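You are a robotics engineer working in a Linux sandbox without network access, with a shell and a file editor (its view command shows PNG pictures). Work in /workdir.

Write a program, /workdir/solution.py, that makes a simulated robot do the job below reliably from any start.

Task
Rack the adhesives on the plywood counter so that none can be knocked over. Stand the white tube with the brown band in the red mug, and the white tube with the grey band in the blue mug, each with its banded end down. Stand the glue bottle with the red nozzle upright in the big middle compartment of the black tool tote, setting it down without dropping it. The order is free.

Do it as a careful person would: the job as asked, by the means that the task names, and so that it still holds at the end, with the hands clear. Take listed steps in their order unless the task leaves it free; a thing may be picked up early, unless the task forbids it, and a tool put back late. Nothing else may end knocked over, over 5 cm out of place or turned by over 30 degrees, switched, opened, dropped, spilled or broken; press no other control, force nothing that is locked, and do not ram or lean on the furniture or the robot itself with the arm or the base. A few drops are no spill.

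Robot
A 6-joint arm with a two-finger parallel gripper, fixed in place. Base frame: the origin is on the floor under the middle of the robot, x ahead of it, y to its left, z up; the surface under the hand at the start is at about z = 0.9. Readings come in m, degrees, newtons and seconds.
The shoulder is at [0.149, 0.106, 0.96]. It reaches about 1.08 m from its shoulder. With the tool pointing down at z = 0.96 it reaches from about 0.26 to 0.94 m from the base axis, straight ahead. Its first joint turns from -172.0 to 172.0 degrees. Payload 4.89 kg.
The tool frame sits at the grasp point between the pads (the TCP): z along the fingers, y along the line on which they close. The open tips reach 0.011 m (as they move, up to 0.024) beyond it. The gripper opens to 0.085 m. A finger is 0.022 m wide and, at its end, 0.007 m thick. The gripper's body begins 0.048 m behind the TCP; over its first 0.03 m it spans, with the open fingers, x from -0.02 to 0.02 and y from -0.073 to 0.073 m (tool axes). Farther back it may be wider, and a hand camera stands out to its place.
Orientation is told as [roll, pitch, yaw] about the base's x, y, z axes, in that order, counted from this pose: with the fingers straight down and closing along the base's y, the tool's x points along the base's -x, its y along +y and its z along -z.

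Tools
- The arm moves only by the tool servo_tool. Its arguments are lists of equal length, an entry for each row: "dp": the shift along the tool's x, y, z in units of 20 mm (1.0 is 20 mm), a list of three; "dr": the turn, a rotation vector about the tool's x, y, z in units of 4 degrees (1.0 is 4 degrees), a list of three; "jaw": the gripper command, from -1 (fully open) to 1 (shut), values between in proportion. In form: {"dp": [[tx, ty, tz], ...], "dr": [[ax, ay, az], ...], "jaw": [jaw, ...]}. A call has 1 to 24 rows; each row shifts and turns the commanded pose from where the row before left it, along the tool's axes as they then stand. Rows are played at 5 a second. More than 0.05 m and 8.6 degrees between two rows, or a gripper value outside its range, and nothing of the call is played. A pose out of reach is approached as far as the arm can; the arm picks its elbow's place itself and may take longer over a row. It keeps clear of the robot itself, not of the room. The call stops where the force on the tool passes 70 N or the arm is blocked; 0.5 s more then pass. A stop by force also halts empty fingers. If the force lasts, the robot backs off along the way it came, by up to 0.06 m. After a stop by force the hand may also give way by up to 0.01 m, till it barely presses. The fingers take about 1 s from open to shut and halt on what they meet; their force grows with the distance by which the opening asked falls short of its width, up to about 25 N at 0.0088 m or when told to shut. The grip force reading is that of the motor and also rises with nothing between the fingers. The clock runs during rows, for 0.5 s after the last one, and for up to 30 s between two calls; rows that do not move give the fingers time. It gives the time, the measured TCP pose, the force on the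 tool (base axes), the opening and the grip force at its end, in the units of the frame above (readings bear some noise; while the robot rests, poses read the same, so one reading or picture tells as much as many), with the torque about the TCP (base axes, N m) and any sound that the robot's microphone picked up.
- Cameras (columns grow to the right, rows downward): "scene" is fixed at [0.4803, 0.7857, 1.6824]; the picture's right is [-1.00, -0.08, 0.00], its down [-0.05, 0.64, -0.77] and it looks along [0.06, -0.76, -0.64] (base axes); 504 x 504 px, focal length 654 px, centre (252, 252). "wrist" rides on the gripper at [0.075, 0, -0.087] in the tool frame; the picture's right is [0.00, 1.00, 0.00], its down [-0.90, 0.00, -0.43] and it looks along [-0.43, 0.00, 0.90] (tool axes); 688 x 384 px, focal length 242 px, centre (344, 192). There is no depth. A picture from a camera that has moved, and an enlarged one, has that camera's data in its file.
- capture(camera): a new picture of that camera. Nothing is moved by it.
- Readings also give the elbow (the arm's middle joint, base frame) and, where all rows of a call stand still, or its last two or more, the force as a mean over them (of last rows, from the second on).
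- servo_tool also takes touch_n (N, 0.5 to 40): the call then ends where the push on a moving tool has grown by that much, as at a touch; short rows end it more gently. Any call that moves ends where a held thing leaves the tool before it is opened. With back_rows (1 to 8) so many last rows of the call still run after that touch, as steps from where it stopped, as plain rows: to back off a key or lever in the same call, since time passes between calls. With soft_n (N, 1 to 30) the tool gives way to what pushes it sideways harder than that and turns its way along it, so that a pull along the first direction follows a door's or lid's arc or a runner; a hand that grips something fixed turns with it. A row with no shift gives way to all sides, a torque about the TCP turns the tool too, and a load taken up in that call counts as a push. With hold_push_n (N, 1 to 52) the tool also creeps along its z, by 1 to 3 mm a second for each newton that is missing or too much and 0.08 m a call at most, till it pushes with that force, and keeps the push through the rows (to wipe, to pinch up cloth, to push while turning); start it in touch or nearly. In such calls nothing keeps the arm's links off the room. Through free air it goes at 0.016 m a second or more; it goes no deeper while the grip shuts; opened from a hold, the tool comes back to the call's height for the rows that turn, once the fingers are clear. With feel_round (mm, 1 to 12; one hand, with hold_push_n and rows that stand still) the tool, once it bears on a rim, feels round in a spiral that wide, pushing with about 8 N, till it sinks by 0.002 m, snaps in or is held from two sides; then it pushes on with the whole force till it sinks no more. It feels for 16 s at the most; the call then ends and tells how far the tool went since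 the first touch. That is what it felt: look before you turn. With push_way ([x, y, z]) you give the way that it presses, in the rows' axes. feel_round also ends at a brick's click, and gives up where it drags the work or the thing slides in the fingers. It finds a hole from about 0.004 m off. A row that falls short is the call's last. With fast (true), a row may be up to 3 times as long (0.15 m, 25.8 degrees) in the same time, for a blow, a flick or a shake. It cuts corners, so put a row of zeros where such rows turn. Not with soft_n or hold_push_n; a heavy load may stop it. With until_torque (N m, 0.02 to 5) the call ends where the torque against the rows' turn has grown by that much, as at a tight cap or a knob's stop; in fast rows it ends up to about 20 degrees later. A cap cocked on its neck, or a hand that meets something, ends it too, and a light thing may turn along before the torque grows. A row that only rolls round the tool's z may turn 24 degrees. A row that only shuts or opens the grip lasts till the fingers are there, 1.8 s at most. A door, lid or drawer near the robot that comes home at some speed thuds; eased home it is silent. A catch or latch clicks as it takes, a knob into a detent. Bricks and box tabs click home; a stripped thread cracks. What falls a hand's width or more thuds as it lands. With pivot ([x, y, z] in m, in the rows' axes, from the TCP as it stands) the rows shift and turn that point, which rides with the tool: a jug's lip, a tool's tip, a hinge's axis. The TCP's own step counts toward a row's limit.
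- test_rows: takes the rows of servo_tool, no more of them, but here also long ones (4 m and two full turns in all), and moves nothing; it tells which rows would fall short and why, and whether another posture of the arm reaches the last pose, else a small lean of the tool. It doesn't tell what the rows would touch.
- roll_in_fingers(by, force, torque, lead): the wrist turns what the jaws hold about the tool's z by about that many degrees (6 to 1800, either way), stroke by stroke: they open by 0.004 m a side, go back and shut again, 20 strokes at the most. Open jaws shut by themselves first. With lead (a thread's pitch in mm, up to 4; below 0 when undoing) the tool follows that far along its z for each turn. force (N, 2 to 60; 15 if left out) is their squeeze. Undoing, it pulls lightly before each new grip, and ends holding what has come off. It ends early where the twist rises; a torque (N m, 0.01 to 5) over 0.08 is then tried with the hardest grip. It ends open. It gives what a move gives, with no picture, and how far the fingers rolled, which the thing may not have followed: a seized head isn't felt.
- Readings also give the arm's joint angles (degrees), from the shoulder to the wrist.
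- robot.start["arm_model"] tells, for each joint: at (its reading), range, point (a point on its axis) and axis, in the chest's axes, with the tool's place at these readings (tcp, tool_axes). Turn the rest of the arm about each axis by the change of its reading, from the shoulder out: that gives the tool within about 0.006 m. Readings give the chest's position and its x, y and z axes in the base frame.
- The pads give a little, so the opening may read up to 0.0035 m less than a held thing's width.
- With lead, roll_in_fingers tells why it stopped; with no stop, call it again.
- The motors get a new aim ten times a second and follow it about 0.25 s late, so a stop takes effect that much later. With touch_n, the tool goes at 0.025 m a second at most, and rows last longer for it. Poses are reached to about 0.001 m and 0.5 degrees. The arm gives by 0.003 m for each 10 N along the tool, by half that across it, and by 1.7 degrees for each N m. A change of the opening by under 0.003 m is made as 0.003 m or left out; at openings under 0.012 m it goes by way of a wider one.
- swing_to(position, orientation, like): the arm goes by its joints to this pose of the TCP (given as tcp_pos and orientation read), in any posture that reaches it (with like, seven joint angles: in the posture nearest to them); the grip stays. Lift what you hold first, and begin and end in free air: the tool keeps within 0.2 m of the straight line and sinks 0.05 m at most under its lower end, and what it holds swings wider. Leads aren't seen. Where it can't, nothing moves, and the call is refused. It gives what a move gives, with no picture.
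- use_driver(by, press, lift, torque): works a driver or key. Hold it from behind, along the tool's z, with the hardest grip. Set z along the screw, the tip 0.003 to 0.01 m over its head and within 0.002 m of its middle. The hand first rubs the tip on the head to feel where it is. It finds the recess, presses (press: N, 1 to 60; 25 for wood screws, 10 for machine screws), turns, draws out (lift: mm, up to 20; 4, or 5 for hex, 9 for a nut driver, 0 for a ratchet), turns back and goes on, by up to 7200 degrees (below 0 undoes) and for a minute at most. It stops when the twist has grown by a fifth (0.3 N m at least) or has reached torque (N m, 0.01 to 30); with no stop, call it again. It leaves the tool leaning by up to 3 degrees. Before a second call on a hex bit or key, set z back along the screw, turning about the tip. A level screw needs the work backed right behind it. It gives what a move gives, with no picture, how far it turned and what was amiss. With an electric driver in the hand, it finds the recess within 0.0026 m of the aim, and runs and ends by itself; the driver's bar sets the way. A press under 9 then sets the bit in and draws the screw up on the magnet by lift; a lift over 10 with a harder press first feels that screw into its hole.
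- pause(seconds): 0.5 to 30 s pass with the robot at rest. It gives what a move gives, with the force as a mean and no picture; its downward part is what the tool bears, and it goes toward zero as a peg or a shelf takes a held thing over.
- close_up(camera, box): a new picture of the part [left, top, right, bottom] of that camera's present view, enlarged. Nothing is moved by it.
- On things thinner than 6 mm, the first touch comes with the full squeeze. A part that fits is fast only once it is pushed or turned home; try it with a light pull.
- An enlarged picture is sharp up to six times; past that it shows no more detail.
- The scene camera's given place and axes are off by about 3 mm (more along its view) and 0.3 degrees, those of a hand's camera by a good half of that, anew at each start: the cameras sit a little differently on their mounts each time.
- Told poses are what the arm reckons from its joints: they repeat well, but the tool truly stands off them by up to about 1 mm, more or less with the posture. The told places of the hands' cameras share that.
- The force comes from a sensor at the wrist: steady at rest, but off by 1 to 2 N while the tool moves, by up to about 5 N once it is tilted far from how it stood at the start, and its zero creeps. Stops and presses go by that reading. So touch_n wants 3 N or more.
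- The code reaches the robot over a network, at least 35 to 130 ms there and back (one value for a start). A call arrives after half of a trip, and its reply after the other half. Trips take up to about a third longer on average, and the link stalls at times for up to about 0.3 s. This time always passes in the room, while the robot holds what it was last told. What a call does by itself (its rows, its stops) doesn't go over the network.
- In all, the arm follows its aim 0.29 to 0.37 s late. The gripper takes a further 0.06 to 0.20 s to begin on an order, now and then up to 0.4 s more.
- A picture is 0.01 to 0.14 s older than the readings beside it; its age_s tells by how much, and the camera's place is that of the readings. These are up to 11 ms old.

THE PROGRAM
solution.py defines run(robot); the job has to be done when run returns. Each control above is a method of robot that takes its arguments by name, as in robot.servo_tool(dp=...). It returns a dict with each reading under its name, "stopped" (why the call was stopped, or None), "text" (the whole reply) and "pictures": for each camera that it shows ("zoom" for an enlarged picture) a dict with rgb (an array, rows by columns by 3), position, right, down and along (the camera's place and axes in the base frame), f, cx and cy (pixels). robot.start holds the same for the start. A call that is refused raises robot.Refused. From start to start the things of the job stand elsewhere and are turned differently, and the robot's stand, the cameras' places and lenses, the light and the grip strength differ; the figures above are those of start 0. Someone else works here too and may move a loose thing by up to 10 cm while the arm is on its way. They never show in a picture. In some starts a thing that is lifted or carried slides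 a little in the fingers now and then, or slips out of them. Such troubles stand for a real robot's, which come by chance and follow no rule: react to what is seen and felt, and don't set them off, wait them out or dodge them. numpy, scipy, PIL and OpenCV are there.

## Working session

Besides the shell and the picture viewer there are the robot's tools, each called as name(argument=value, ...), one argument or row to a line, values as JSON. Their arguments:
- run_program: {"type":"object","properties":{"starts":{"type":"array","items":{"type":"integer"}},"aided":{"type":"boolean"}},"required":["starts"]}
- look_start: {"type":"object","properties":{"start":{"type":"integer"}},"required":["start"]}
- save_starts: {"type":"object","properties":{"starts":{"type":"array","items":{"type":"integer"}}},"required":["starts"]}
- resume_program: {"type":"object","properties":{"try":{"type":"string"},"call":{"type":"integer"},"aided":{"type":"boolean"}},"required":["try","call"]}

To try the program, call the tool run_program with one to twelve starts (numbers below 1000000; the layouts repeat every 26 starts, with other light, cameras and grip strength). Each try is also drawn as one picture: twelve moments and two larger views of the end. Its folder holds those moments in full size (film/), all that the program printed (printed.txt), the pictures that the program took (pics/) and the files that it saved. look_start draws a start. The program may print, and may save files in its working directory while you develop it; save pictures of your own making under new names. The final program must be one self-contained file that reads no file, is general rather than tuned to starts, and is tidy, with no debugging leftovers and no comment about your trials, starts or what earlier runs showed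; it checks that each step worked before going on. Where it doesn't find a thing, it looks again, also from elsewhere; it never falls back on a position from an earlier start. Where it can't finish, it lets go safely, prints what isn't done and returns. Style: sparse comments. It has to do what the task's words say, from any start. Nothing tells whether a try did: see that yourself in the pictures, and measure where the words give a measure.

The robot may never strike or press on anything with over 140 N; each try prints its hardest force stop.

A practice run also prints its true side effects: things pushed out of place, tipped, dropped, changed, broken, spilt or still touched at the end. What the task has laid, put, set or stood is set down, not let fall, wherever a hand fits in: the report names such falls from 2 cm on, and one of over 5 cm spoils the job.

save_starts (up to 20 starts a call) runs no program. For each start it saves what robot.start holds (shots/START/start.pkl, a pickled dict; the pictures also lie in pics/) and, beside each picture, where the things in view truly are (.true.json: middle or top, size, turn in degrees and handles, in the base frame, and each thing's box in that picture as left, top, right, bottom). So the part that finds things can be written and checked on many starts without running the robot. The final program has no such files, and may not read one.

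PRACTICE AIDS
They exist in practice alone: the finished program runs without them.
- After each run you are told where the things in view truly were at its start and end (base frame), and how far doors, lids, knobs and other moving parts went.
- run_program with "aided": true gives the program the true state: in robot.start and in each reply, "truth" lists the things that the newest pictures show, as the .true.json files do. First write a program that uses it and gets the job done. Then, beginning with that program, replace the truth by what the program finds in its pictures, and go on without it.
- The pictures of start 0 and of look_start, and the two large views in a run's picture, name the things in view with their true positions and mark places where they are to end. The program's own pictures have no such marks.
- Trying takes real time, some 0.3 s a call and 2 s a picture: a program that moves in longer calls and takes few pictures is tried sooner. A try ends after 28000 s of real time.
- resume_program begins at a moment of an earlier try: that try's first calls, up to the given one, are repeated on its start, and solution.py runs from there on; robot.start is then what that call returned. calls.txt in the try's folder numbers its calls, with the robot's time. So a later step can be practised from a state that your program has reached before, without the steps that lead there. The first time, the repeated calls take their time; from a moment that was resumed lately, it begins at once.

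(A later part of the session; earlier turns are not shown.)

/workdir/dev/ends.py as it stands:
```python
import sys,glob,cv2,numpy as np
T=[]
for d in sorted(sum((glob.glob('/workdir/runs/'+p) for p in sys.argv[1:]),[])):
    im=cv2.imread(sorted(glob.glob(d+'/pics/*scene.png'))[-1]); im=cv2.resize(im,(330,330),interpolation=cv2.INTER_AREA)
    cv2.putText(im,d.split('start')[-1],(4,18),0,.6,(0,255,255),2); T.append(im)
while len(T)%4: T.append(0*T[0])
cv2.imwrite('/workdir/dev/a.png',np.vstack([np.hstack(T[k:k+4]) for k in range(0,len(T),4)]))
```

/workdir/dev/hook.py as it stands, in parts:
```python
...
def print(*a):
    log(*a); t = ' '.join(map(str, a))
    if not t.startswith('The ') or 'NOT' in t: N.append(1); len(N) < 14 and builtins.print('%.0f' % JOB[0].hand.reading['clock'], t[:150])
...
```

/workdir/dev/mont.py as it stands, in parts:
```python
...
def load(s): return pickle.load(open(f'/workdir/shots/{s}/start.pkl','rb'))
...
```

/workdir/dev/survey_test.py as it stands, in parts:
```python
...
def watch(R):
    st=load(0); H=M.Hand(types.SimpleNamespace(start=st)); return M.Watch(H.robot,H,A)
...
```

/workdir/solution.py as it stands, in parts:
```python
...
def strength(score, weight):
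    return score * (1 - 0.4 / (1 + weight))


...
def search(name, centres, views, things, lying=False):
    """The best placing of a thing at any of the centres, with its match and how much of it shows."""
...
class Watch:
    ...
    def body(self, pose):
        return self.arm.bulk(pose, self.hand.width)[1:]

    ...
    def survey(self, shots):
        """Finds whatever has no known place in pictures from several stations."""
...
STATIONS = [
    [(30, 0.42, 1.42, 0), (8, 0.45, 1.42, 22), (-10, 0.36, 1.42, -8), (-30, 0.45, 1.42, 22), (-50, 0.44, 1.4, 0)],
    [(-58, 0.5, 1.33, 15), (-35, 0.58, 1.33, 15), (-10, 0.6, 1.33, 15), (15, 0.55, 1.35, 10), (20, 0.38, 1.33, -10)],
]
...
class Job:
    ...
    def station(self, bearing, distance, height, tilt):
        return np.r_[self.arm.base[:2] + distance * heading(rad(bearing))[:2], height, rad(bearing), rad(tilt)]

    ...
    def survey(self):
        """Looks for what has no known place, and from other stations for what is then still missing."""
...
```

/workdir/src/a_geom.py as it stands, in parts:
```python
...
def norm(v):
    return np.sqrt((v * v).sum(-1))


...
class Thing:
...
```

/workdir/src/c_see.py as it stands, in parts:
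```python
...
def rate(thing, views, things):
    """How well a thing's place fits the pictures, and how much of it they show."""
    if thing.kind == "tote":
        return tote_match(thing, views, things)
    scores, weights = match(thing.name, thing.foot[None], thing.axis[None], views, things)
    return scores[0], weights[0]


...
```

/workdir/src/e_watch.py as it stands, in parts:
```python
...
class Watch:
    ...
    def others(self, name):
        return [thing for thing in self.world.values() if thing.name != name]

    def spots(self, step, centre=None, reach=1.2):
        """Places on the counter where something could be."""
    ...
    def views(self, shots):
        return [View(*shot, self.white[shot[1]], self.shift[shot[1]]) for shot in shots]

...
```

run_program(
  starts=[450674,366747,968732,939850,670752,397770,211811,925532,269373,551772,668231,241223],
)

```text
start 450674: the program ran to its end; ended at 203 s after 133 calls; force stops 0; side effects: none; picture: runs/038_start450674/film.png
truly, at the start (base frame, m): panel bond cartridge middle [0.613, -0.527, 1.014], turned -145.0 degrees; mug middle [0.54, 0.025, 0.947], turned 22.0 degrees; silicone cartridge middle [0.561, -0.215, 1.014], turned 7.0 degrees; mug middle [0.963, -0.067, 0.947], turned -35.0 degrees; glue bottle middle [1.035, -0.205, 0.992], turned -30.0 degrees; nut driver middle [0.73, 0.119, 0.983], turned 0.0 degrees; nut driver middle [0.77, 0.119, 0.987], turned 0.0 degrees
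truly, at the end (base frame, m): panel bond cartridge middle [0.523, 0.015, 1.021], turned -100.0 degrees; mug middle [0.54, 0.025, 0.947], turned 22.0 degrees; silicone cartridge middle [0.946, -0.059, 1.021], turned 27.0 degrees; mug middle [0.963, -0.067, 0.947], turned -35.0 degrees; glue bottle middle [0.756, 0.224, 1.0], turned -19.0 degrees
The brown tube is in the red mug.
The grey tube is in the blue mug.
The glue bottle is in the tote.

start 366747: the program ran to its end; ended at 211 s after 135 calls; force stops 0; side effects: none; picture: runs/038_start366747/film.png
truly, at the start (base frame, m): panel bond cartridge middle [0.573, -0.28, 1.014], turned 92.0 degrees; mug middle [0.378, 0.159, 0.947], turned -126.0 degrees; silicone cartridge middle [0.439, -0.223, 1.014], turned 84.0 degrees; mug middle [0.856, -0.044, 0.947], turned -176.0 degrees; glue bottle middle [0.806, 0.136, 0.992], turned 12.0 degrees; tool tote top [0.655, 0.429, 0.908], turned 0.0 degrees
truly, at the end (base frame, m): panel bond cartridge middle [0.39, 0.173, 1.021], turned 149.0 degrees; mug middle [0.378, 0.159, 0.947], turned -126.0 degrees; silicone cartridge middle [0.873, -0.044, 1.021], turned 112.0 degrees; mug middle [0.856, -0.044, 0.947], turned -176.0 degrees; glue bottle middle [0.61, 0.428, 1.0], turned 2.0 degrees
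The brown tube is in the red mug.
The grey tube is in the blue mug.
The glue bottle is in the tote.

start 968732: the program ran to its end; ended at 200 s after 132 calls; force stops 0; side effects: none; picture: runs/038_start968732/film.png
truly, at the start (base frame, m): panel bond cartridge middle [0.386, -0.069, 1.014], turned 136.0 degrees; mug middle [0.559, 0.032, 0.947], turned -174.0 degrees; silicone cartridge middle [0.872, -0.276, 1.014], turned -38.0 degrees; mug middle [0.797, 0.017, 0.947], turned 29.0 degrees; glue bottle middle [0.868, -0.185, 0.992], turned 58.0 degrees; tool tote top [0.705, 0.279, 0.908], turned 0.0 degrees; nut driver middle [0.63, 0.169, 0.983], turned 0.0 degrees; nut driver middle [0.67, 0.169, 0.987], turned 0.0 degrees; nut driver middle [0.75, 0.169, 0.991], turned 0.0 degrees; tool tote middle [0.725, 0.279, 1.042], turned 0.0 degrees; nut driver middle [0.845, 0.168, 0.995], turned 0.0 degrees
truly, at the end (base frame, m): panel bond cartridge middle [0.578, 0.033, 1.021], turned 151.0 degrees; mug middle [0.559, 0.032, 0.947], turned -174.0 degrees; silicone cartridge middle [0.778, 0.009, 1.021], turned -9.0 degrees; mug middle [0.797, 0.017, 0.947], turned 29.0 degrees; glue bottle middle [0.657, 0.275, 1.0], turned 71.0 degrees
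The brown tube is in the red mug.
The grey tube is in the blue mug.
The glue bottle is in the tote.

start 939850: the program ran to its end; ended at 202 s after 135 calls; force stops 0; side effects: none; picture: runs/038_start939850/film.png
truly, at the start (base frame, m): panel bond cartridge middle [0.339, -0.216, 1.014], turned -26.0 degrees; mug middle [0.385, 0.33, 0.947], turned 77.0 degrees; silicone cartridge middle [0.591, 0.194, 1.014], turned -128.0 degrees; mug middle [0.492, -0.019, 0.947], turned -115.0 degrees; glue bottle middle [1.083, 0.01, 0.992], turned 87.0 degrees; tool tote top [0.655, 0.479, 0.908], turned 0.0 degrees; nut driver middle [0.58, 0.369, 0.983], turned 0.0 degrees; nut driver middle [0.62, 0.369, 0.987], turned 0.0 degrees
truly, at the end (base frame, m): panel bond cartridge middle [0.379, 0.316, 1.021], turned 56.0 degrees; mug middle [0.385, 0.33, 0.947], turned 77.0 degrees; silicone cartridge middle [0.502, -0.003, 1.021], turned -148.0 degrees; mug middle [0.492, -0.019, 0.947], turned -115.0 degrees; glue bottle middle [0.613, 0.48, 1.0], turned 86.0 degrees; tool tote top [0.655, 0.479, 0.908], turned 0.0 degrees
The brown tube is in the red mug.
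The grey tube is in the blue mug.
The glue bottle is in the tote.

start 670752: the program ran to its end; ended at 191 s after 134 calls; force stops 0; side effects: none; picture: runs/038_start670752/film.png
truly, at the start (base frame, m): panel bond cartridge middle [0.632, -0.038, 1.014], turned -162.0 degrees; mug middle [0.399, -0.104, 0.947], turned -122.0 degrees; silicone cartridge middle [0.522, -0.301, 1.014], turned 120.0 degrees; mug middle [0.719, -0.177, 0.947], turned 98.0 degrees; glue bottle middle [0.759, 0.034, 0.992], turned 94.0 degrees; tool tote top [0.655, 0.329, 0.908], turned 0.0 degrees
truly, at the end (base frame, m): panel bond cartridge middle [0.41, -0.089, 1.021], turned -172.0 degrees; mug middle [0.399, -0.104, 0.947], turned -122.0 degrees; silicone cartridge middle [0.72, -0.193, 1.021], turned 137.0 degrees; mug middle [0.719, -0.177, 0.947], turned 98.0 degrees; glue bottle middle [0.609, 0.333, 1.0], turned 111.0 degrees; tool tote top [0.655, 0.329, 0.908], turned 0.0 degrees
The brown tube is in the red mug.
The grey tube is in the blue mug.
The glue bottle is in the tote.

start 397770: the program ran to its end; ended at 208 s after 135 calls; force stops 0; side effects: none; picture: runs/038_start397770/film.png
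truly, at the start (base frame, m): panel bond cartridge middle [0.494, -0.388, 1.014], turned 98.0 degrees; mug middle [0.616, 0.114, 0.947], turned -123.0 degrees; silicone cartridge middle [0.56, -0.133, 1.014], turned -59.0 degrees; mug middle [0.726, -0.207, 0.947], turned -113.0 degrees; glue bottle middle [0.886, 0.024, 0.992], turned 7.0 degrees; tool tote top [0.705, 0.329, 0.908], turned 0.0 degrees
truly, at the end (base frame, m): panel bond cartridge middle [0.625, 0.13, 1.021], turned -168.0 degrees; mug middle [0.616, 0.114, 0.947], turned -123.0 degrees; silicone cartridge middle [0.731, -0.191, 1.021], turned -59.0 degrees; mug middle [0.726, -0.207, 0.947], turned -113.0 degrees; glue bottle middle [0.657, 0.328, 1.0], turned 5.0 degrees; tool tote top [0.705, 0.329, 0.908], turned 0.0 degrees
The brown tube is in the red mug.
The grey tube is in the blue mug.
The glue bottle is in the tote.

start 211811: the program ran to its end; ended at 194 s after 133 calls; force stops 0; side effects: none; picture: runs/038_start211811/film.png
truly, at the start (base frame, m): panel bond cartridge middle [0.478, -0.109, 1.014], turned -55.0 degrees; mug middle [0.422, 0.062, 0.947], turned 132.0 degrees; silicone cartridge middle [0.503, -0.262, 1.014], turned 58.0 degrees; mug middle [0.642, -0.006, 0.947], turned -5.0 degrees; glue bottle middle [0.977, -0.001, 0.992], turned 39.0 degrees; tool tote top [0.705, 0.379, 0.908], turned 0.0 degrees; nut driver middle [0.63, 0.269, 0.983], turned 0.0 degrees; nut driver middle [0.67, 0.269, 0.987], turned 0.0 degrees; nut driver middle [0.75, 0.269, 0.991], turned 0.0 degrees; tool tote middle [0.725, 0.379, 1.042], turned 0.0 degrees; nut driver middle [0.845, 0.268, 0.995], turned 0.0 degrees
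truly, at the end (base frame, m): panel bond cartridge middle [0.434, 0.05, 1.021], turned -33.0 degrees; mug middle [0.422, 0.062, 0.947], turned 132.0 degrees; silicone cartridge middle [0.628, -0.004, 1.021], turned 88.0 degrees; mug middle [0.642, -0.006, 0.947], turned -5.0 degrees; glue bottle middle [0.659, 0.377, 1.0], turned 40.0 degrees
The brown tube is in the red mug.
The grey tube is in the blue mug.
The glue bottle is in the tote.

start 925532: the program ran to its end; ended at 201 s after 134 calls; force stops 0; side effects: none; picture: runs/038_start925532/film.png
truly, at the start (base frame, m): panel bond cartridge middle [0.404, 0.046, 1.014], turned 10.0 degrees; mug middle [0.509, -0.138, 0.947], turned -14.0 degrees; silicone cartridge middle [0.769, -0.104, 1.014], turned 162.0 degrees; mug middle [0.726, 0.064, 0.947], turned -104.0 degrees; glue bottle middle [0.918, -0.131, 0.992], turned -145.0 degrees; nut driver middle [0.68, 0.319, 0.983], turned 0.0 degrees; nut driver middle [0.72, 0.319, 0.987], turned 0.0 degrees; nut driver middle [0.8, 0.319, 0.991], turned 0.0 degrees; tool tote middle [0.775, 0.429, 1.042], turned 0.0 degrees; nut driver middle [0.895, 0.318, 0.995], turned 0.0 degrees
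truly, at the end (base frame, m): panel bond cartridge middle [0.493, -0.133, 1.021], turned -15.0 degrees; mug middle [0.509, -0.138, 0.947], turned -14.0 degrees; silicone cartridge middle [0.727, 0.082, 1.021], turned 178.0 degrees; mug middle [0.726, 0.064, 0.947], turned -104.0 degrees; glue bottle middle [0.708, 0.431, 1.0], turned -137.0 degrees
The brown tube is in the red mug.
The grey tube is in the blue mug.
The glue bottle is in the tote.

start 269373: the program ran to its end; ended at 200 s after 132 calls; force stops 0; side effects: none; picture: runs/038_start269373/film.png
truly, at the start (base frame, m): panel bond cartridge middle [0.154, -0.498, 1.014], turned -166.0 degrees; mug middle [0.528, -0.253, 0.947], turned 150.0 degrees; silicone cartridge middle [0.251, -0.339, 1.014], turned 27.0 degrees; mug middle [0.707, -0.501, 0.947], turned 6.0 degrees; glue bottle middle [0.753, -0.733, 0.992], turned -42.0 degrees; tool tote top [0.802, -0.125, 0.908], turned -45.0 degrees
truly, at the end (base frame, m): panel bond cartridge middle [0.543, -0.265, 1.021], turned -85.0 degrees; mug middle [0.528, -0.253, 0.947], turned 150.0 degrees; silicone cartridge middle [0.687, -0.502, 1.021], turned 59.0 degrees; mug middle [0.707, -0.501, 0.947], turned 6.0 degrees; glue bottle middle [0.769, -0.09, 1.0], turned -41.0 degrees; tool tote top [0.802, -0.125, 0.908], turned -45.0 degrees
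The brown tube is in the red mug.
The grey tube is in the blue mug.
The glue bottle is in the tote.

start 551772: the program ran to its end; ended at 203 s after 134 calls; force stops 0; side effects: none; picture: runs/038_start551772/film.png
truly, at the start (base frame, m): panel bond cartridge middle [0.514, -0.104, 1.014], turned 76.0 degrees; mug middle [0.341, -0.086, 0.947], turned -152.0 degrees; silicone cartridge middle [0.549, -0.207, 1.014], turned -28.0 degrees; mug middle [0.581, 0.153, 0.947], turned -51.0 degrees; glue bottle middle [0.763, -0.203, 0.992], turned -5.0 degrees
truly, at the end (base frame, m): panel bond cartridge middle [0.357, -0.077, 1.021], turned 74.0 degrees; mug middle [0.341, -0.086, 0.947], turned -152.0 degrees; silicone cartridge middle [0.572, 0.167, 1.021], turned 24.0 degrees; mug middle [0.581, 0.153, 0.947], turned -51.0 degrees; glue bottle middle [0.607, 0.378, 1.0], turned 11.0 degrees
The brown tube is in the red mug.
The grey tube is in the blue mug.
The glue bottle is in the tote.

start 668231: the program ran to its end; ended at 186 s after 132 calls; force stops 0; side effects: none; picture: runs/038_start668231/film.png
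truly, at the start (base frame, m): panel bond cartridge middle [0.47, -0.253, 1.014], turned -116.0 degrees; mug middle [0.459, -0.082, 0.947], turned 138.0 degrees; silicone cartridge middle [0.759, 0.022, 1.014], turned -136.0 degrees; mug middle [0.895, -0.073, 0.947], turned 125.0 degrees; glue bottle middle [1.03, -0.193, 0.992], turned -154.0 degrees; tool tote top [0.805, 0.329, 0.908], turned 0.0 degrees; nut driver middle [0.73, 0.219, 0.983], turned 0.0 degrees; nut driver middle [0.77, 0.219, 0.987], turned 0.0 degrees; nut driver middle [0.85, 0.218, 0.991], turned 0.0 degrees
truly, at the end (base frame, m): panel bond cartridge middle [0.473, -0.091, 1.021], turned -97.0 degrees; mug middle [0.459, -0.082, 0.947], turned 138.0 degrees; silicone cartridge middle [0.904, -0.089, 1.021], turned -144.0 degrees; mug middle [0.895, -0.073, 0.947], turned 125.0 degrees; glue bottle middle [0.755, 0.329, 1.0], turned -143.0 degrees; tool tote top [0.805, 0.329, 0.908], turned 0.0 degrees
The brown tube is in the red mug.
The grey tube is in the blue mug.
The glue bottle is in the tote.

start 241223: the program ran to its end; ended at 201 s after 132 calls; force stops 0; side effects: none; picture: runs/038_start241223/film.png
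truly, at the start (base frame, m): panel bond cartridge middle [0.658, -0.343, 1.014], turned 122.0 degrees; mug middle [0.638, 0.007, 0.947], turned -109.0 degrees; silicone cartridge middle [0.833, -0.016, 1.014], turned 143.0 degrees; mug middle [0.974, 0.076, 0.947], turned -113.0 degrees; glue bottle middle [0.971, -0.288, 0.992], turned 119.0 degrees
truly, at the end (base frame, m): panel bond cartridge middle [0.645, 0.022, 1.021], turned 154.0 degrees; mug middle [0.638, 0.007, 0.947], turned -109.0 degrees; silicone cartridge middle [0.98, 0.091, 1.021], turned 150.0 degrees; mug middle [0.974, 0.076, 0.947], turned -113.0 degrees; glue bottle middle [0.709, 0.328, 1.0], turned 137.0 degrees
truly, parts that move: first clamp jaw slides from 0 (shut) to 70 (open) mm: 0 at the start, 0 to 0 on the way, 0 at the end; first clamp pad slides from 0 (shut) to 12 (open) mm: 0 at the start, 0 to 0 on the way, 0 at the end
The brown tube is in the red mug.
The grey tube is in the blue mug.
The glue bottle is in the tote.
```

run_program(
  starts=[314952,733858,199233,667984,933536,677637,640253,461032,956445,223285,354902,635119],
)

```text
start 314952: the program ran to its end; ended at 197 s after 136 calls; force stops 0; side effects: none; picture: runs/039_start314952/film.png
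truly, at the start (base frame, m): panel bond cartridge middle [0.665, -0.167, 1.014], turned 157.0 degrees; mug middle [0.577, 0.19, 0.947], turned -176.0 degrees; silicone cartridge middle [0.524, -0.05, 1.014], turned 60.0 degrees; mug middle [0.827, 0.24, 0.947], turned 80.0 degrees; glue bottle middle [1.007, -0.041, 0.992], turned 0.0 degrees; tool tote top [0.655, 0.479, 0.908], turned 0.0 degrees
truly, at the end (base frame, m): panel bond cartridge middle [0.595, 0.19, 1.021], turned -168.0 degrees; mug middle [0.577, 0.19, 0.947], turned -176.0 degrees; silicone cartridge middle [0.823, 0.224, 1.021], turned 83.0 degrees; mug middle [0.827, 0.24, 0.947], turned 80.0 degrees; glue bottle middle [0.608, 0.483, 1.0], turned 3.0 degrees; tool tote top [0.655, 0.479, 0.908], turned 0.0 degrees
The brown tube is in the red mug.
The grey tube is in the blue mug.
The glue bottle is in the tote.

start 733858: the program ran to its end; ended at 193 s after 139 calls; force stops 0; side effects: none; picture: runs/039_start733858/film.png
truly, at the start (base frame, m): panel bond cartridge middle [0.494, -0.127, 1.014], turned -48.0 degrees; mug middle [0.518, 0.026, 0.947], turned -116.0 degrees; silicone cartridge middle [0.806, -0.271, 1.014], turned -89.0 degrees; mug middle [0.847, -0.114, 0.947], turned 114.0 degrees; glue bottle middle [1.005, 0.06, 0.992], turned -115.0 degrees; nut driver middle [0.68, 0.219, 0.983], turned 0.0 degrees; nut driver middle [0.72, 0.219, 0.987], turned 0.0 degrees; nut driver middle [0.8, 0.219, 0.991], turned 0.0 degrees; tool tote middle [0.775, 0.329, 1.042], turned 0.0 degrees; nut driver middle [0.895, 0.218, 0.995], turned 0.0 degrees
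truly, at the end (base frame, m): panel bond cartridge middle [0.527, 0.045, 1.021], turned -27.0 degrees; mug middle [0.518, 0.026, 0.947], turned -116.0 degrees; silicone cartridge middle [0.853, -0.129, 1.021], turned -78.0 degrees; mug middle [0.847, -0.114, 0.947], turned 114.0 degrees; glue bottle middle [0.703, 0.333, 1.0], turned -119.0 degrees; tool tote top [0.755, 0.329, 0.908], turned 0.0 degrees
truly, parts that move: first clamp jaw slides from 0 (shut) to 70 (open) mm: 0 at the start, 0 to 0 on the way, 0 at the end; first clamp pad slides from 0 (shut) to 12 (open) mm: 0 at the start, 0 to 0 on the way, 0 at the end
The brown tube is in the red mug.
The grey tube is in the blue mug.
The glue bottle is in the tote.

start 199233: the program ran to its end; ended at 199 s after 136 calls; force stops 0; side effects: none; picture: runs/039_start199233/film.png
truly, at the start (base frame, m): panel bond cartridge middle [0.658, -0.343, 1.014], turned 122.0 degrees; mug middle [0.638, 0.007, 0.947], turned -109.0 degrees; silicone cartridge middle [0.833, -0.016, 1.014], turned 143.0 degrees; mug middle [0.974, 0.076, 0.947], turned -113.0 degrees; glue bottle middle [0.971, -0.288, 0.992], turned 119.0 degrees; tool tote top [0.755, 0.329, 0.908], turned 0.0 degrees
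truly, at the end (base frame, m): panel bond cartridge middle [0.646, 0.024, 1.021], turned 154.0 degrees; mug middle [0.638, 0.007, 0.947], turned -109.0 degrees; silicone cartridge middle [0.981, 0.093, 1.021], turned 150.0 degrees; mug middle [0.974, 0.076, 0.947], turned -113.0 degrees; glue bottle middle [0.709, 0.329, 1.0], turned 137.0 degrees; tool tote top [0.755, 0.329, 0.908], turned 0.0 degrees
truly, parts that move: first clamp jaw slides from 0 (shut) to 70 (open) mm: 0 at the start, 0 to 0 on the way, 0 at the end; first clamp pad slides from 0 (shut) to 12 (open) mm: 0 at the start, 0 to 0 on the way, 0 at the end
The brown tube is in the red mug.
The grey tube is in the blue mug.
The glue bottle is in the tote.

start 667984: the program ran to its end; ended at 182 s after 133 calls; force stops 0; side effects: none; picture: runs/039_start667984/film.png
truly, at the start (base frame, m): panel bond cartridge middle [0.307, -0.318, 1.014], turned -107.0 degrees; mug middle [0.344, -0.047, 0.947], turned 74.0 degrees; silicone cartridge middle [0.573, -0.316, 1.014], turned 147.0 degrees; mug middle [0.827, -0.218, 0.947], turned -161.0 degrees; glue bottle middle [1.002, -0.113, 0.992], turned -176.0 degrees; tool tote top [0.655, 0.279, 0.908], turned 0.0 degrees; nut driver middle [0.58, 0.169, 0.983], turned 0.0 degrees; nut driver middle [0.62, 0.169, 0.987], turned 0.0 degrees; nut driver middle [0.7, 0.169, 0.991], turned 0.0 degrees; tool tote middle [0.675, 0.279, 1.042], turned 0.0 degrees
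truly, at the end (base frame, m): panel bond cartridge middle [0.339, -0.064, 1.021], turned -68.0 degrees; mug middle [0.344, -0.047, 0.947], turned 74.0 degrees; silicone cartridge middle [0.843, -0.214, 1.021], turned 164.0 degrees; mug middle [0.827, -0.218, 0.947], turned -161.0 degrees; glue bottle middle [0.608, 0.278, 1.0], turned -169.0 degrees; tool tote top [0.655, 0.279, 0.908], turned 0.0 degrees
truly, parts that move: first clamp pad slides from 0 (shut) to 12 (open) mm: 0 at the start, 0 to 0 on the way, 0 at the end; first clamp jaw slides from 0 (shut) to 70 (open) mm: 0 at the start, 0 to 0 on the way, 0 at the end
The brown tube is in the red mug.
The grey tube is in the blue mug.
The glue bottle is in the tote.

start 933536: the program ran to its end; ended at 198 s after 135 calls; force stops 0; side effects: none; picture: runs/039_start933536/film.png
truly, at the start (base frame, m): panel bond cartridge middle [0.622, -0.183, 1.014], turned -88.0 degrees; mug middle [0.517, -0.011, 0.947], turned -85.0 degrees; silicone cartridge middle [0.988, -0.12, 1.014], turned -84.0 degrees; mug middle [0.804, 0.002, 0.947], turned 159.0 degrees; glue bottle middle [0.991, -0.05, 0.992], turned 3.0 degrees; tool tote top [0.805, 0.279, 0.908], turned 0.0 degrees
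truly, at the end (base frame, m): panel bond cartridge middle [0.513, 0.008, 1.021], turned -69.0 degrees; mug middle [0.517, -0.011, 0.947], turned -85.0 degrees; silicone cartridge middle [0.824, -0.004, 1.021], turned -45.0 degrees; mug middle [0.804, 0.002, 0.947], turned 159.0 degrees; glue bottle middle [0.753, 0.278, 1.0], turned -24.0 degrees
The brown tube is in the red mug.
The grey tube is in the blue mug.
The glue bottle is in the tote.

start 677637: the program ran to its end; ended at 193 s after 132 calls; force stops 0; side effects: none; picture: runs/039_start677637/film.png
truly, at the start (base frame, m): panel bond cartridge middle [0.435, -0.4, 1.014], turned 172.0 degrees; mug middle [0.639, -0.047, 0.947], turned -157.0 degrees; silicone cartridge middle [0.672, -0.215, 1.014], turned -131.0 degrees; mug middle [0.87, 0.003, 0.947], turned 161.0 degrees; glue bottle middle [0.869, -0.168, 0.992], turned -157.0 degrees; tool tote top [0.705, 0.279, 0.908], turned 0.0 degrees; nut driver middle [0.63, 0.169, 0.983], turned 0.0 degrees; nut driver middle [0.67, 0.169, 0.987], turned 0.0 degrees; nut driver middle [0.75, 0.169, 0.991], turned 0.0 degrees; tool tote middle [0.725, 0.279, 1.042], turned 0.0 degrees
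truly, at the end (base frame, m): panel bond cartridge middle [0.655, -0.04, 1.021], turned -145.0 degrees; mug middle [0.639, -0.047, 0.947], turned -157.0 degrees; silicone cartridge middle [0.884, -0.001, 1.021], turned -112.0 degrees; mug middle [0.87, 0.003, 0.947], turned 161.0 degrees; glue bottle middle [0.651, 0.276, 1.0], turned -145.0 degrees; tool tote top [0.705, 0.279, 0.908], turned 0.0 degrees
The brown tube is in the red mug.
The grey tube is in the blue mug.
The glue bottle is in the tote.

start 640253: the program ran to its end; ended at 220 s after 154 calls; force stops 0; side effects: none; picture: runs/039_start640253/film.png
truly, at the start (base frame, m): panel bond cartridge middle [0.694, -0.079, 1.014], turned -47.0 degrees; mug middle [0.362, -0.14, 0.947], turned 87.0 degrees; silicone cartridge middle [0.489, -0.18, 1.014], turned -45.0 degrees; mug middle [0.876, 0.075, 0.947], turned -25.0 degrees; glue bottle middle [1.124, 0.035, 0.992], turned -131.0 degrees; nut driver middle [0.63, 0.219, 0.983], turned 0.0 degrees; nut driver middle [0.67, 0.219, 0.987], turned 0.0 degrees; nut driver middle [0.75, 0.219, 0.991], turned 0.0 degrees
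truly, at the end (base frame, m): panel bond cartridge middle [0.362, -0.159, 1.021], turned -68.0 degrees; mug middle [0.362, -0.14, 0.947], turned 87.0 degrees; silicone cartridge middle [0.861, 0.083, 1.021], turned 3.0 degrees; mug middle [0.876, 0.075, 0.947], turned -25.0 degrees; glue bottle middle [0.658, 0.329, 1.0], turned -143.0 degrees; tool tote top [0.705, 0.329, 0.908], turned 0.0 degrees
truly, parts that move: first clamp jaw slides from 0 (shut) to 70 (open) mm: 0 at the start, 0 to 0 on the way, 0 at the end; first clamp pad slides from 0 (shut) to 12 (open) mm: 0 at the start, 0 to 0 on the way, 0 at the end; first clamp handle turns from 0 (shut) to 1080 (open) degrees: 0 at the start, 0 to 0 on the way, 0 at the end
The brown tube is in the red mug.
The grey tube is in the blue mug.
The glue bottle is in the tote.

start 461032: the program ran to its end; ended at 202 s after 133 calls; force stops 0; side effects: none; picture: runs/039_start461032/film.png
truly, at the start (base frame, m): panel bond cartridge middle [0.514, -0.104, 1.014], turned 76.0 degrees; mug middle [0.341, -0.086, 0.947], turned -152.0 degrees; silicone cartridge middle [0.549, -0.207, 1.014], turned -28.0 degrees; mug middle [0.581, 0.153, 0.947], turned -51.0 degrees; glue bottle middle [0.763, -0.203, 0.992], turned -5.0 degrees; tool tote top [0.655, 0.379, 0.908], turned 0.0 degrees; nut driver middle [0.58, 0.269, 0.983], turned 0.0 degrees
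truly, at the end (base frame, m): panel bond cartridge middle [0.356, -0.076, 1.021], turned 75.0 degrees; mug middle [0.341, -0.086, 0.947], turned -152.0 degrees; silicone cartridge middle [0.568, 0.168, 1.021], turned 24.0 degrees; mug middle [0.581, 0.153, 0.947], turned -51.0 degrees; glue bottle middle [0.606, 0.381, 1.0], turned 12.0 degrees; tool tote top [0.655, 0.379, 0.908], turned 0.0 degrees
The brown tube is in the red mug.
The grey tube is in the blue mug.
The glue bottle is in the tote.

start 956445: the program ran to its end; ended at 196 s after 134 calls; force stops 0; side effects: none; picture: runs/039_start956445/film.png
truly, at the start (base frame, m): panel bond cartridge middle [0.622, -0.336, 1.014], turned 2.0 degrees; mug middle [0.446, 0.237, 0.947], turned -170.0 degrees; silicone cartridge middle [0.754, 0.001, 1.014], turned -20.0 degrees; mug middle [0.886, -0.131, 0.947], turned -145.0 degrees; glue bottle middle [1.032, -0.115, 0.992], turned -109.0 degrees; tool tote top [0.755, 0.379, 0.908], turned 0.0 degrees
truly, at the end (base frame, m): panel bond cartridge middle [0.464, 0.237, 1.021], turned 64.0 degrees; mug middle [0.446, 0.237, 0.947], turned -170.0 degrees; silicone cartridge middle [0.898, -0.122, 1.021], turned -29.0 degrees; mug middle [0.886, -0.131, 0.947], turned -145.0 degrees; glue bottle middle [0.707, 0.378, 1.0], turned -142.0 degrees
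The brown tube is in the red mug.
The grey tube is in the blue mug.
The glue bottle is in the tote.

start 223285: the program ran to its end; ended at 199 s after 135 calls; force stops 0; side effects: none; picture: runs/039_start223285/film.png
truly, at the start (base frame, m): panel bond cartridge middle [0.687, -0.241, 1.014], turned 26.0 degrees; mug middle [0.579, -0.231, 0.947], turned 6.0 degrees; silicone cartridge middle [0.586, -0.372, 1.014], turned 9.0 degrees; mug middle [0.618, -0.031, 0.947], turned 69.0 degrees; glue bottle middle [0.732, 0.049, 0.992], turned -4.0 degrees; tool tote top [0.655, 0.279, 0.908], turned 0.0 degrees; nut driver middle [0.58, 0.169, 0.983], turned 0.0 degrees; nut driver middle [0.62, 0.169, 0.987], turned 0.0 degrees; nut driver middle [0.7, 0.169, 0.991], turned 0.0 degrees; tool tote middle [0.675, 0.279, 1.042], turned 0.0 degrees; nut driver middle [0.795, 0.169, 0.995], turned 0.0 degrees
truly, at the end (base frame, m): panel bond cartridge middle [0.563, -0.231, 1.021], turned 22.0 degrees; mug middle [0.579, -0.231, 0.947], turned 6.0 degrees; silicone cartridge middle [0.616, -0.051, 1.021], turned 39.0 degrees; mug middle [0.618, -0.031, 0.947], turned 69.0 degrees; glue bottle middle [0.607, 0.278, 1.0], turned -18.0 degrees; tool tote top [0.655, 0.279, 0.908], turned 0.0 degrees
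The brown tube is in the red mug.
The grey tube is in the blue mug.
The glue bottle is in the tote.

start 354902: the program ran to its end; ended at 201 s after 138 calls; force stops 0; side effects: none; picture: runs/039_start354902/film.png
truly, at the start (base frame, m): panel bond cartridge middle [0.339, -0.216, 1.014], turned -26.0 degrees; mug middle [0.385, 0.33, 0.947], turned 77.0 degrees; silicone cartridge middle [0.591, 0.194, 1.014], turned -128.0 degrees; mug middle [0.492, -0.019, 0.947], turned -115.0 degrees; glue bottle middle [1.083, 0.01, 0.992], turned 87.0 degrees; nut driver middle [0.58, 0.369, 0.983], turned 0.0 degrees; nut driver middle [0.62, 0.369, 0.987], turned 0.0 degrees; nut driver middle [0.7, 0.369, 0.991], turned 0.0 degrees
truly, at the end (base frame, m): panel bond cartridge middle [0.38, 0.316, 1.021], turned 56.0 degrees; mug middle [0.385, 0.33, 0.947], turned 77.0 degrees; silicone cartridge middle [0.504, -0.005, 1.021], turned -148.0 degrees; mug middle [0.492, -0.019, 0.947], turned -115.0 degrees; glue bottle middle [0.602, 0.479, 1.0], turned 87.0 degrees
The brown tube is in the red mug.
The grey tube is in the blue mug.
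The glue bottle is in the tote.

start 635119: the program ran to its end; ended at 197 s after 132 calls; force stops 0; side effects: none; picture: runs/039_start635119/film.png
truly, at the start (base frame, m): panel bond cartridge middle [0.573, -0.28, 1.014], turned 92.0 degrees; mug middle [0.378, 0.159, 0.947], turned -126.0 degrees; silicone cartridge middle [0.439, -0.223, 1.014], turned 84.0 degrees; mug middle [0.856, -0.043, 0.947], turned -176.0 degrees; glue bottle middle [0.806, 0.136, 0.992], turned 12.0 degrees
truly, at the end (base frame, m): panel bond cartridge middle [0.389, 0.178, 1.021], turned 148.0 degrees; mug middle [0.378, 0.159, 0.947], turned -126.0 degrees; silicone cartridge middle [0.874, -0.042, 1.021], turned 112.0 degrees; mug middle [0.856, -0.043, 0.947], turned -176.0 degrees; glue bottle middle [0.611, 0.43, 1.0], turned 2.0 degrees
The brown tube is in the red mug.
The grey tube is in the blue mug.
The glue bottle is in the tote.
```

```bash
cd /workdir && python dev/ends.py '039*' && awk '{printf "%s:%s ", $1, substr($4,1,5)}' runs/039_start640253/calls.txt; echo; python - <<'E'
import json,glob,numpy as np
for run in ('039_start640253','037_start237331'):
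    out=[]
    for f in sorted(glob.glob(f'/workdir/runs/{run}/pics/*wrist.json')):
        d=json.load(open(f)); out.append(f.split('/')[-1][:3]+':'+','.join(f'{v:.2f}' for v in d['position']))
    print(run,' '.join(out))
E
```

```text
1:servo 2:servo 3:captu 4:servo 5:captu 6:captu 7:servo 8:captu 9:servo 10:captu 11:servo 12:captu 13:captu 14:servo 15:servo 16:captu 17:servo 18:captu 19:captu 20:servo 21:captu 22:servo 23:captu 24:servo 25:servo 26:servo 27:captu 28:captu 29:servo 30:captu 31:captu 32:servo 33:captu 34:captu 35:servo 36:captu 37:captu 38:servo 39:captu 40:servo 41:captu 42:servo 43:captu 44:captu 45:servo 46:servo 47:servo 48:servo 49:captu 50:captu 51:servo 52:servo 53:servo 54:captu 55:captu 56:servo 57:captu 58:captu 59:servo 60:servo 61:servo 62:captu 63:captu 64:servo 65:servo 66:captu 67:captu 68:servo 69:servo 70:servo 71:captu 72:captu 73:servo 74:servo 75:captu 76:captu 77:servo 78:servo 79:captu 80:captu 81:servo 82:servo 83:captu 84:servo 85:captu 86:servo 87:captu 88:captu 89:servo 90:servo 91:servo 92:servo 93:captu 94:captu 95:servo 96:captu 97:captu 98:servo 99:captu 100:captu 101:servo 102:servo 103:servo 104:servo 105:captu 106:captu 107:servo 108:servo 109:servo 110:captu 111:captu 112:servo 113:captu 114:captu 115:servo 116:captu 117:captu 118:servo 119:servo 120:captu 121:captu 122:servo 123:captu 124:servo 125:captu 126:servo 127:captu 128:captu 129:servo 130:servo 131:servo 132:servo 133:captu 134:captu 135:servo 136:captu 137:captu 138:servo 139:servo 140:captu 141:captu 142:servo 143:servo 144:servo 145:captu 146:captu 147:servo 148:servo 149:captu 150:captu 151:servo 152:servo 153:captu 154:captu 
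039_start640253 000:0.40,0.05,1.36 004:0.36,0.17,1.51 006:0.40,0.05,1.47 009:0.35,-0.05,1.52 012:0.36,-0.17,1.47 014:0.29,-0.28,1.49 019:0.27,-0.34,1.40 022:0.46,-0.28,1.39 025:0.56,-0.09,1.40 028:0.50,0.12,1.42 033:0.36,0.11,1.43 037:0.48,0.03,1.37 040:0.56,-0.03,1.33 043:0.62,-0.07,1.29 046:0.62,-0.07,1.23 048:0.62,-0.07,1.17 051:0.62,-0.07,1.17 058:0.36,-0.08,1.42 063:0.28,-0.10,1.39 066:0.29,-0.12,1.30 072:0.29,-0.12,1.18 076:0.29,-0.12,1.30 082:0.73,-0.00,1.16 086:0.83,-0.01,1.11 090:0.92,-0.01,1.07 094:0.96,0.00,1.03 096:1.01,0.01,1.00 099:1.01,0.01,1.00 106:0.49,0.34,1.34 109:0.52,0.33,1.24 112:0.54,0.33,1.15 119:0.54,0.33,1.01 124:0.44,0.33,1.08 127:0.40,0.09,1.19 130:0.39,-0.00,1.22 134:0.38,-0.08,1.25 137:0.40,-0.10,1.19 139:0.41,-0.11,1.14 141:0.41,-0.11,1.14 147:0.67,0.01,1.32 150:0.75,0.05,1.34 154:0.76,0.07,1.27 159:0.76,0.07,1.15 163:0.72,0.07,1.26 167:0.41,0.05,1.47
037_start237331 000:0.40,0.01,1.37 004:0.36,0.17,1.51 006:0.40,0.05,1.47 009:0.35,-0.05,1.52 012:0.36,-0.17,1.47 014:0.29,-0.28,1.49 018:0.48,-0.15,1.37 021:0.56,-0.11,1.33 024:0.62,-0.07,1.29 027:0.62,-0.07,1.23 029:0.62,-0.07,1.17 032:0.62,-0.07,1.17 038:0.40,-0.04,1.34 042:0.30,-0.05,1.35 045:0.29,-0.12,1.31 051:0.30,-0.12,1.18 055:0.30,-0.12,1.30 061:0.73,-0.05,1.15 065:0.83,-0.03,1.11 070:0.91,-0.01,1.07 073:0.97,0.00,1.03 075:1.01,0.01,1.00 078:1.01,0.01,1.00 085:0.53,0.26,1.34 089:0.53,0.30,1.24 092:0.54,0.33,1.15 099:0.54,0.33,1.01 104:0.44,0.33,1.08 107:0.40,0.09,1.19 110:0.39,-0.00,1.22 113:0.38,-0.08,1.25 116:0.40,-0.10,1.19 118:0.41,-0.11,1.14 120:0.41,-0.11,1.14 127:0.66,-0.00,1.30 130:0.75,0.04,1.32 134:0.76,0.07,1.27 140:0.76,0.07,1.15 144:0.72,0.07,1.26 148:0.40,0.05,1.47
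```

View /workdir/dev/a.png

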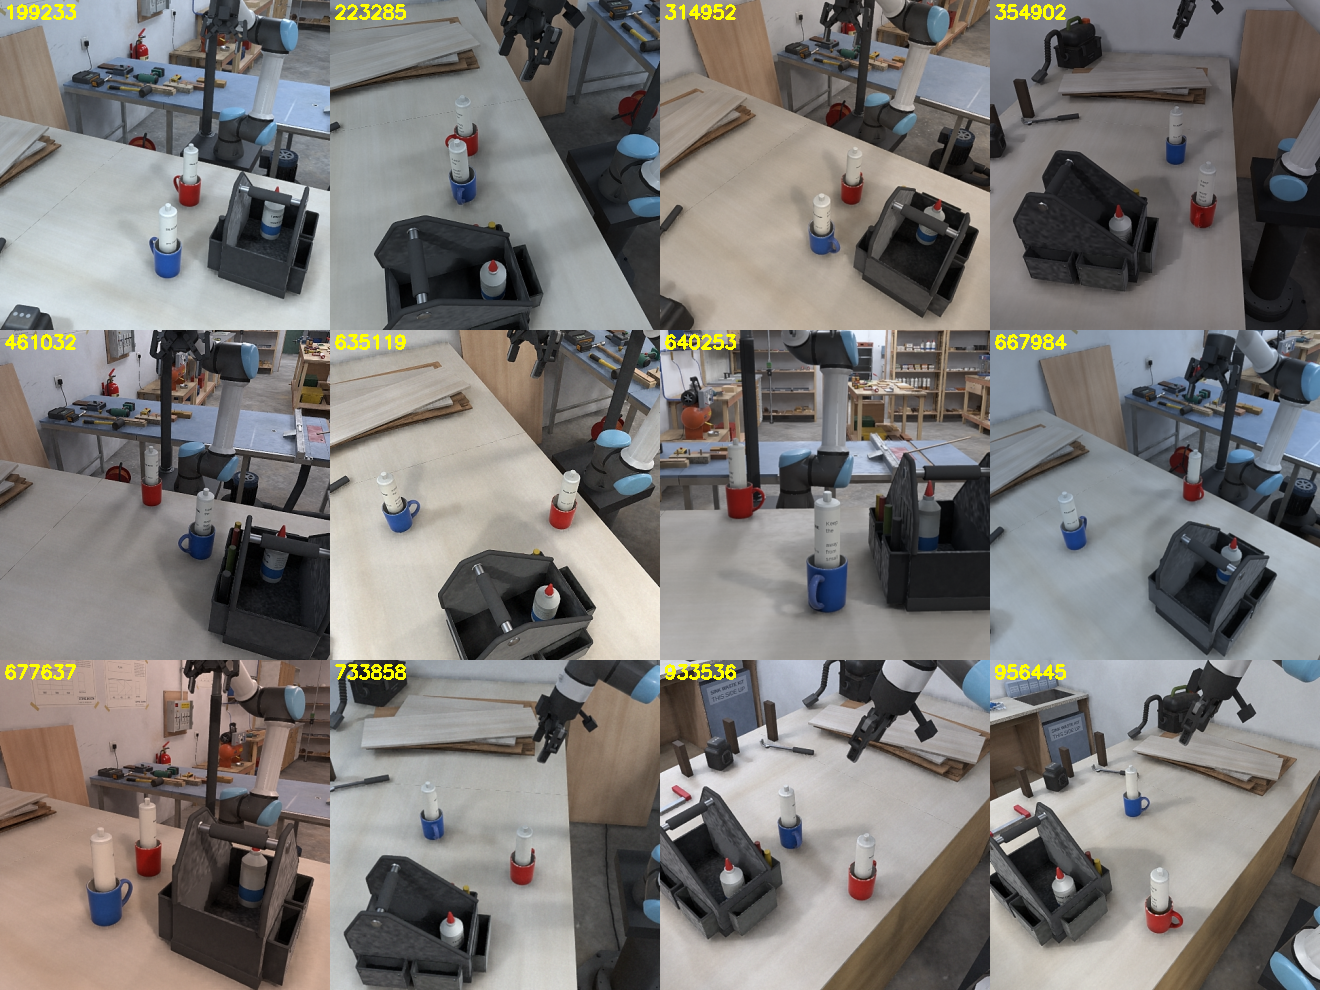

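```bash
cd /workdir && cat > dev/replay_survey.py <<'E'
import sys,glob,json,pickle,cv2,numpy as np
sys.path.insert(0,'/workdir')
import solution as M
np.set_printoptions(precision=3,suppress=True,linewidth=160)
start=pickle.load(open('/workdir/shots/0/start.pkl','rb'))
def pic(f):
    d=json.load(open(f[:-4]+'.json')); d['rgb']=cv2.imread(f)[...,::-1].copy(); return d
class R:
    Refused=Exception
    start=start
def replay(run,verbose=False):
    J=M.Job(R); F=[f for f in sorted(glob.glob(run+'/pics/*.png')) if '/000_' not in f][:7]
    shots=[]; k=-1
    for f in F:
        c='wrist' if 'wrist' in f.split('/')[-1] else 'scene'; k+=c=='wrist'
        shots.append((pic(f),c,J.watch.body(J.station(*M.STATIONS[0][k]))))
    log={}; search,tote=M.search,M.search_tote
    def s(name,*a,**k):
        r=search(name,*a,**k); log.setdefault(name,(round(float(M.strength(*r[1:])),2),round(float(r[1]),2),round(float(r[2]),2),r[0] and r[0].foot[:2])); return r
    def t(*a,**k):
        r=tote(*a,**k); log.setdefault('tote',(round(float(M.strength(*r[1:])),2),round(float(r[1]),2),round(float(r[2]),2),r[0] and r[0].foot[:2])); return r
    M.search,M.search_tote=s,t
    try: J.watch.survey(shots)
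    finally: M.search,M.search_tote=search,tote
    return J,log,shots
if __name__=='__main__':
    for run in sorted(sum((glob.glob('/workdir/runs/'+p) for p in sys.argv[1:]),[])):
        J,log,shots=replay(run)
        print(run.split('start')[-1],' '.join(f'{n.split()[0]}:{v[0]}' for n,v in log.items()),[ (n,log[n]) for n in M.KINDS if n not in J.world])
E
python dev/replay_survey.py '039*'
```

```text
199233 tote:0.73 blue:0.82 red:0.79 glue:0.78 grey:0.89 brown:0.78 []
223285 tote:0.69 blue:0.87 red:0.86 glue:0.85 grey:0.87 brown:0.91 []
314952 tote:0.69 blue:0.87 red:0.82 glue:0.87 grey:0.84 brown:0.91 []
354902 tote:0.76 blue:0.83 red:0.77 glue:0.84 grey:0.84 brown:0.68 []
461032 tote:0.64 blue:0.8 red:0.81 glue:0.9 grey:0.73 brown:0.84 []
635119 tote:0.78 blue:0.92 red:0.81 glue:0.9 grey:0.86 brown:0.92 []
640253 tote:0.61 blue:0.89 red:0.37 glue:0.81 grey:0.84 brown:0.9 [('red mug', (0.37, 0.41, 3.38, array([ 0.36 , -0.157])))]
667984 tote:0.71 blue:0.89 red:0.74 glue:0.87 grey:0.91 brown:0.8 []
677637 tote:0.62 blue:0.91 red:0.87 glue:0.8 grey:0.92 brown:0.82 []
733858 tote:0.63 blue:0.89 red:0.65 glue:0.75 grey:0.85 brown:0.66 []
933536 tote:0.66 blue:0.91 red:0.74 glue:0.82 grey:0.77 brown:0.9 []
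956445 tote:0.61 blue:0.74 red:0.69 glue:0.83 grey:0.91 brown:0.89 []
```

```bash
cd /workdir && sed -n 1,110p src/c_see.py | grep -n -i -E "red|blue|def |hue|chroma" | head -40; python - <<'E'
import sys; sys.path.insert(0,'dev')
from replay_survey import *
J,log,shots=replay('/workdir/runs/039_start640253')
V=J.watch.views(shots); T=M.Thing('red mug',np.array([0.362,-0.14,0.9]))
print(J.watch.white)
tiles=[]
for v,s in zip(V,shots):
    print(v.camera,M.rate(T,[v],J.watch.others('red mug')))
    p=s[0]; rel=np.array([0.362,-0.14,0.95])-p['position']; d=rel@p['along']
    u=int(p['cx']+p['f']*(rel@p['right'])/d); w=int(p['cy']+p['f']*(rel@p['down'])/d)
    im=cv2.copyMakeBorder(p['rgb'],200,200,200,200,0); mp=cv2.copyMakeBorder((v.maps['red']*255).astype(np.uint8),200,200,200,200,0)
    c=lambda a: cv2.resize(a[w+155:w+245,u+155:u+245],(180,180))
    try: tiles.append(np.vstack([c(im)[...,::-1],np.repeat(c(mp)[...,None],3,2)]))
    except Exception as e: pass
cv2.imwrite('dev/a.png',np.hstack(tiles))
print(J.watch.counter); print(M.norm(J.watch.spots(0.01)-[0.362,-0.14,0.9]).min())
E
```

```text
3:# Coloured zones: colour, from, to, radius at either end.
7:    "glue bottle": [("blue", 0.02, 0.054, 0.03, 0.03), ("red", 0.151, 0.185, 0.0108, 0.003)],
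8:    "red mug": [("red", 0.005, 0.095, 0.0375, 0.0375)],
9:    "blue mug": [("blue", 0.005, 0.095, 0.0375, 0.0375)],
16:def ramp(value, zero, one):
23:    def __init__(self, picture, camera, body, white=1.0, shift=(0, 0)):
38:            "red": ramp(warm + cold, 0.12, 0.7),
39:            "blue": ramp(cold - warm, 0.2, 0.5) * ramp(light, 0.15, 0.22),
48:    def place(self, position, axes, body):
54:    def project(self, points):
58:    def frames(self, pixels, margin=1):
61:    def sample(self, image, pixels):
70:    def clear(self, points, things):
73:    def error(self, point):
79:def in_sight(points, eye, body, things):
95:def counter_colour(views, spots):
102:def counter_outline(views, centre):
{'wrist': array([151.411, 145.185, 139.311]), 'scene': array([160.929, 158.922, 157.105])}
wrist (np.float64(0.171881733823018), np.float64(0.3333333333333333))
wrist (np.float64(0.0), np.float64(0.0))
scene (np.float64(0.6666666666666666), np.float64(0.2))
wrist (np.float64(0.015843933335386653), np.float64(0.3176326139841896))
wrist (np.float64(0.0), np.float64(0.0))
wrist (np.float64(0.022230821811151578), np.float64(0.6738231918211989))
scene (np.float64(0.6666666666666666), np.float64(0.2))
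[[ 0.31 -1.25]
 [ 1.45 -1.25]
 [ 1.45  0.63]
 [ 0.31  0.63]]
0.001999999999998614
```

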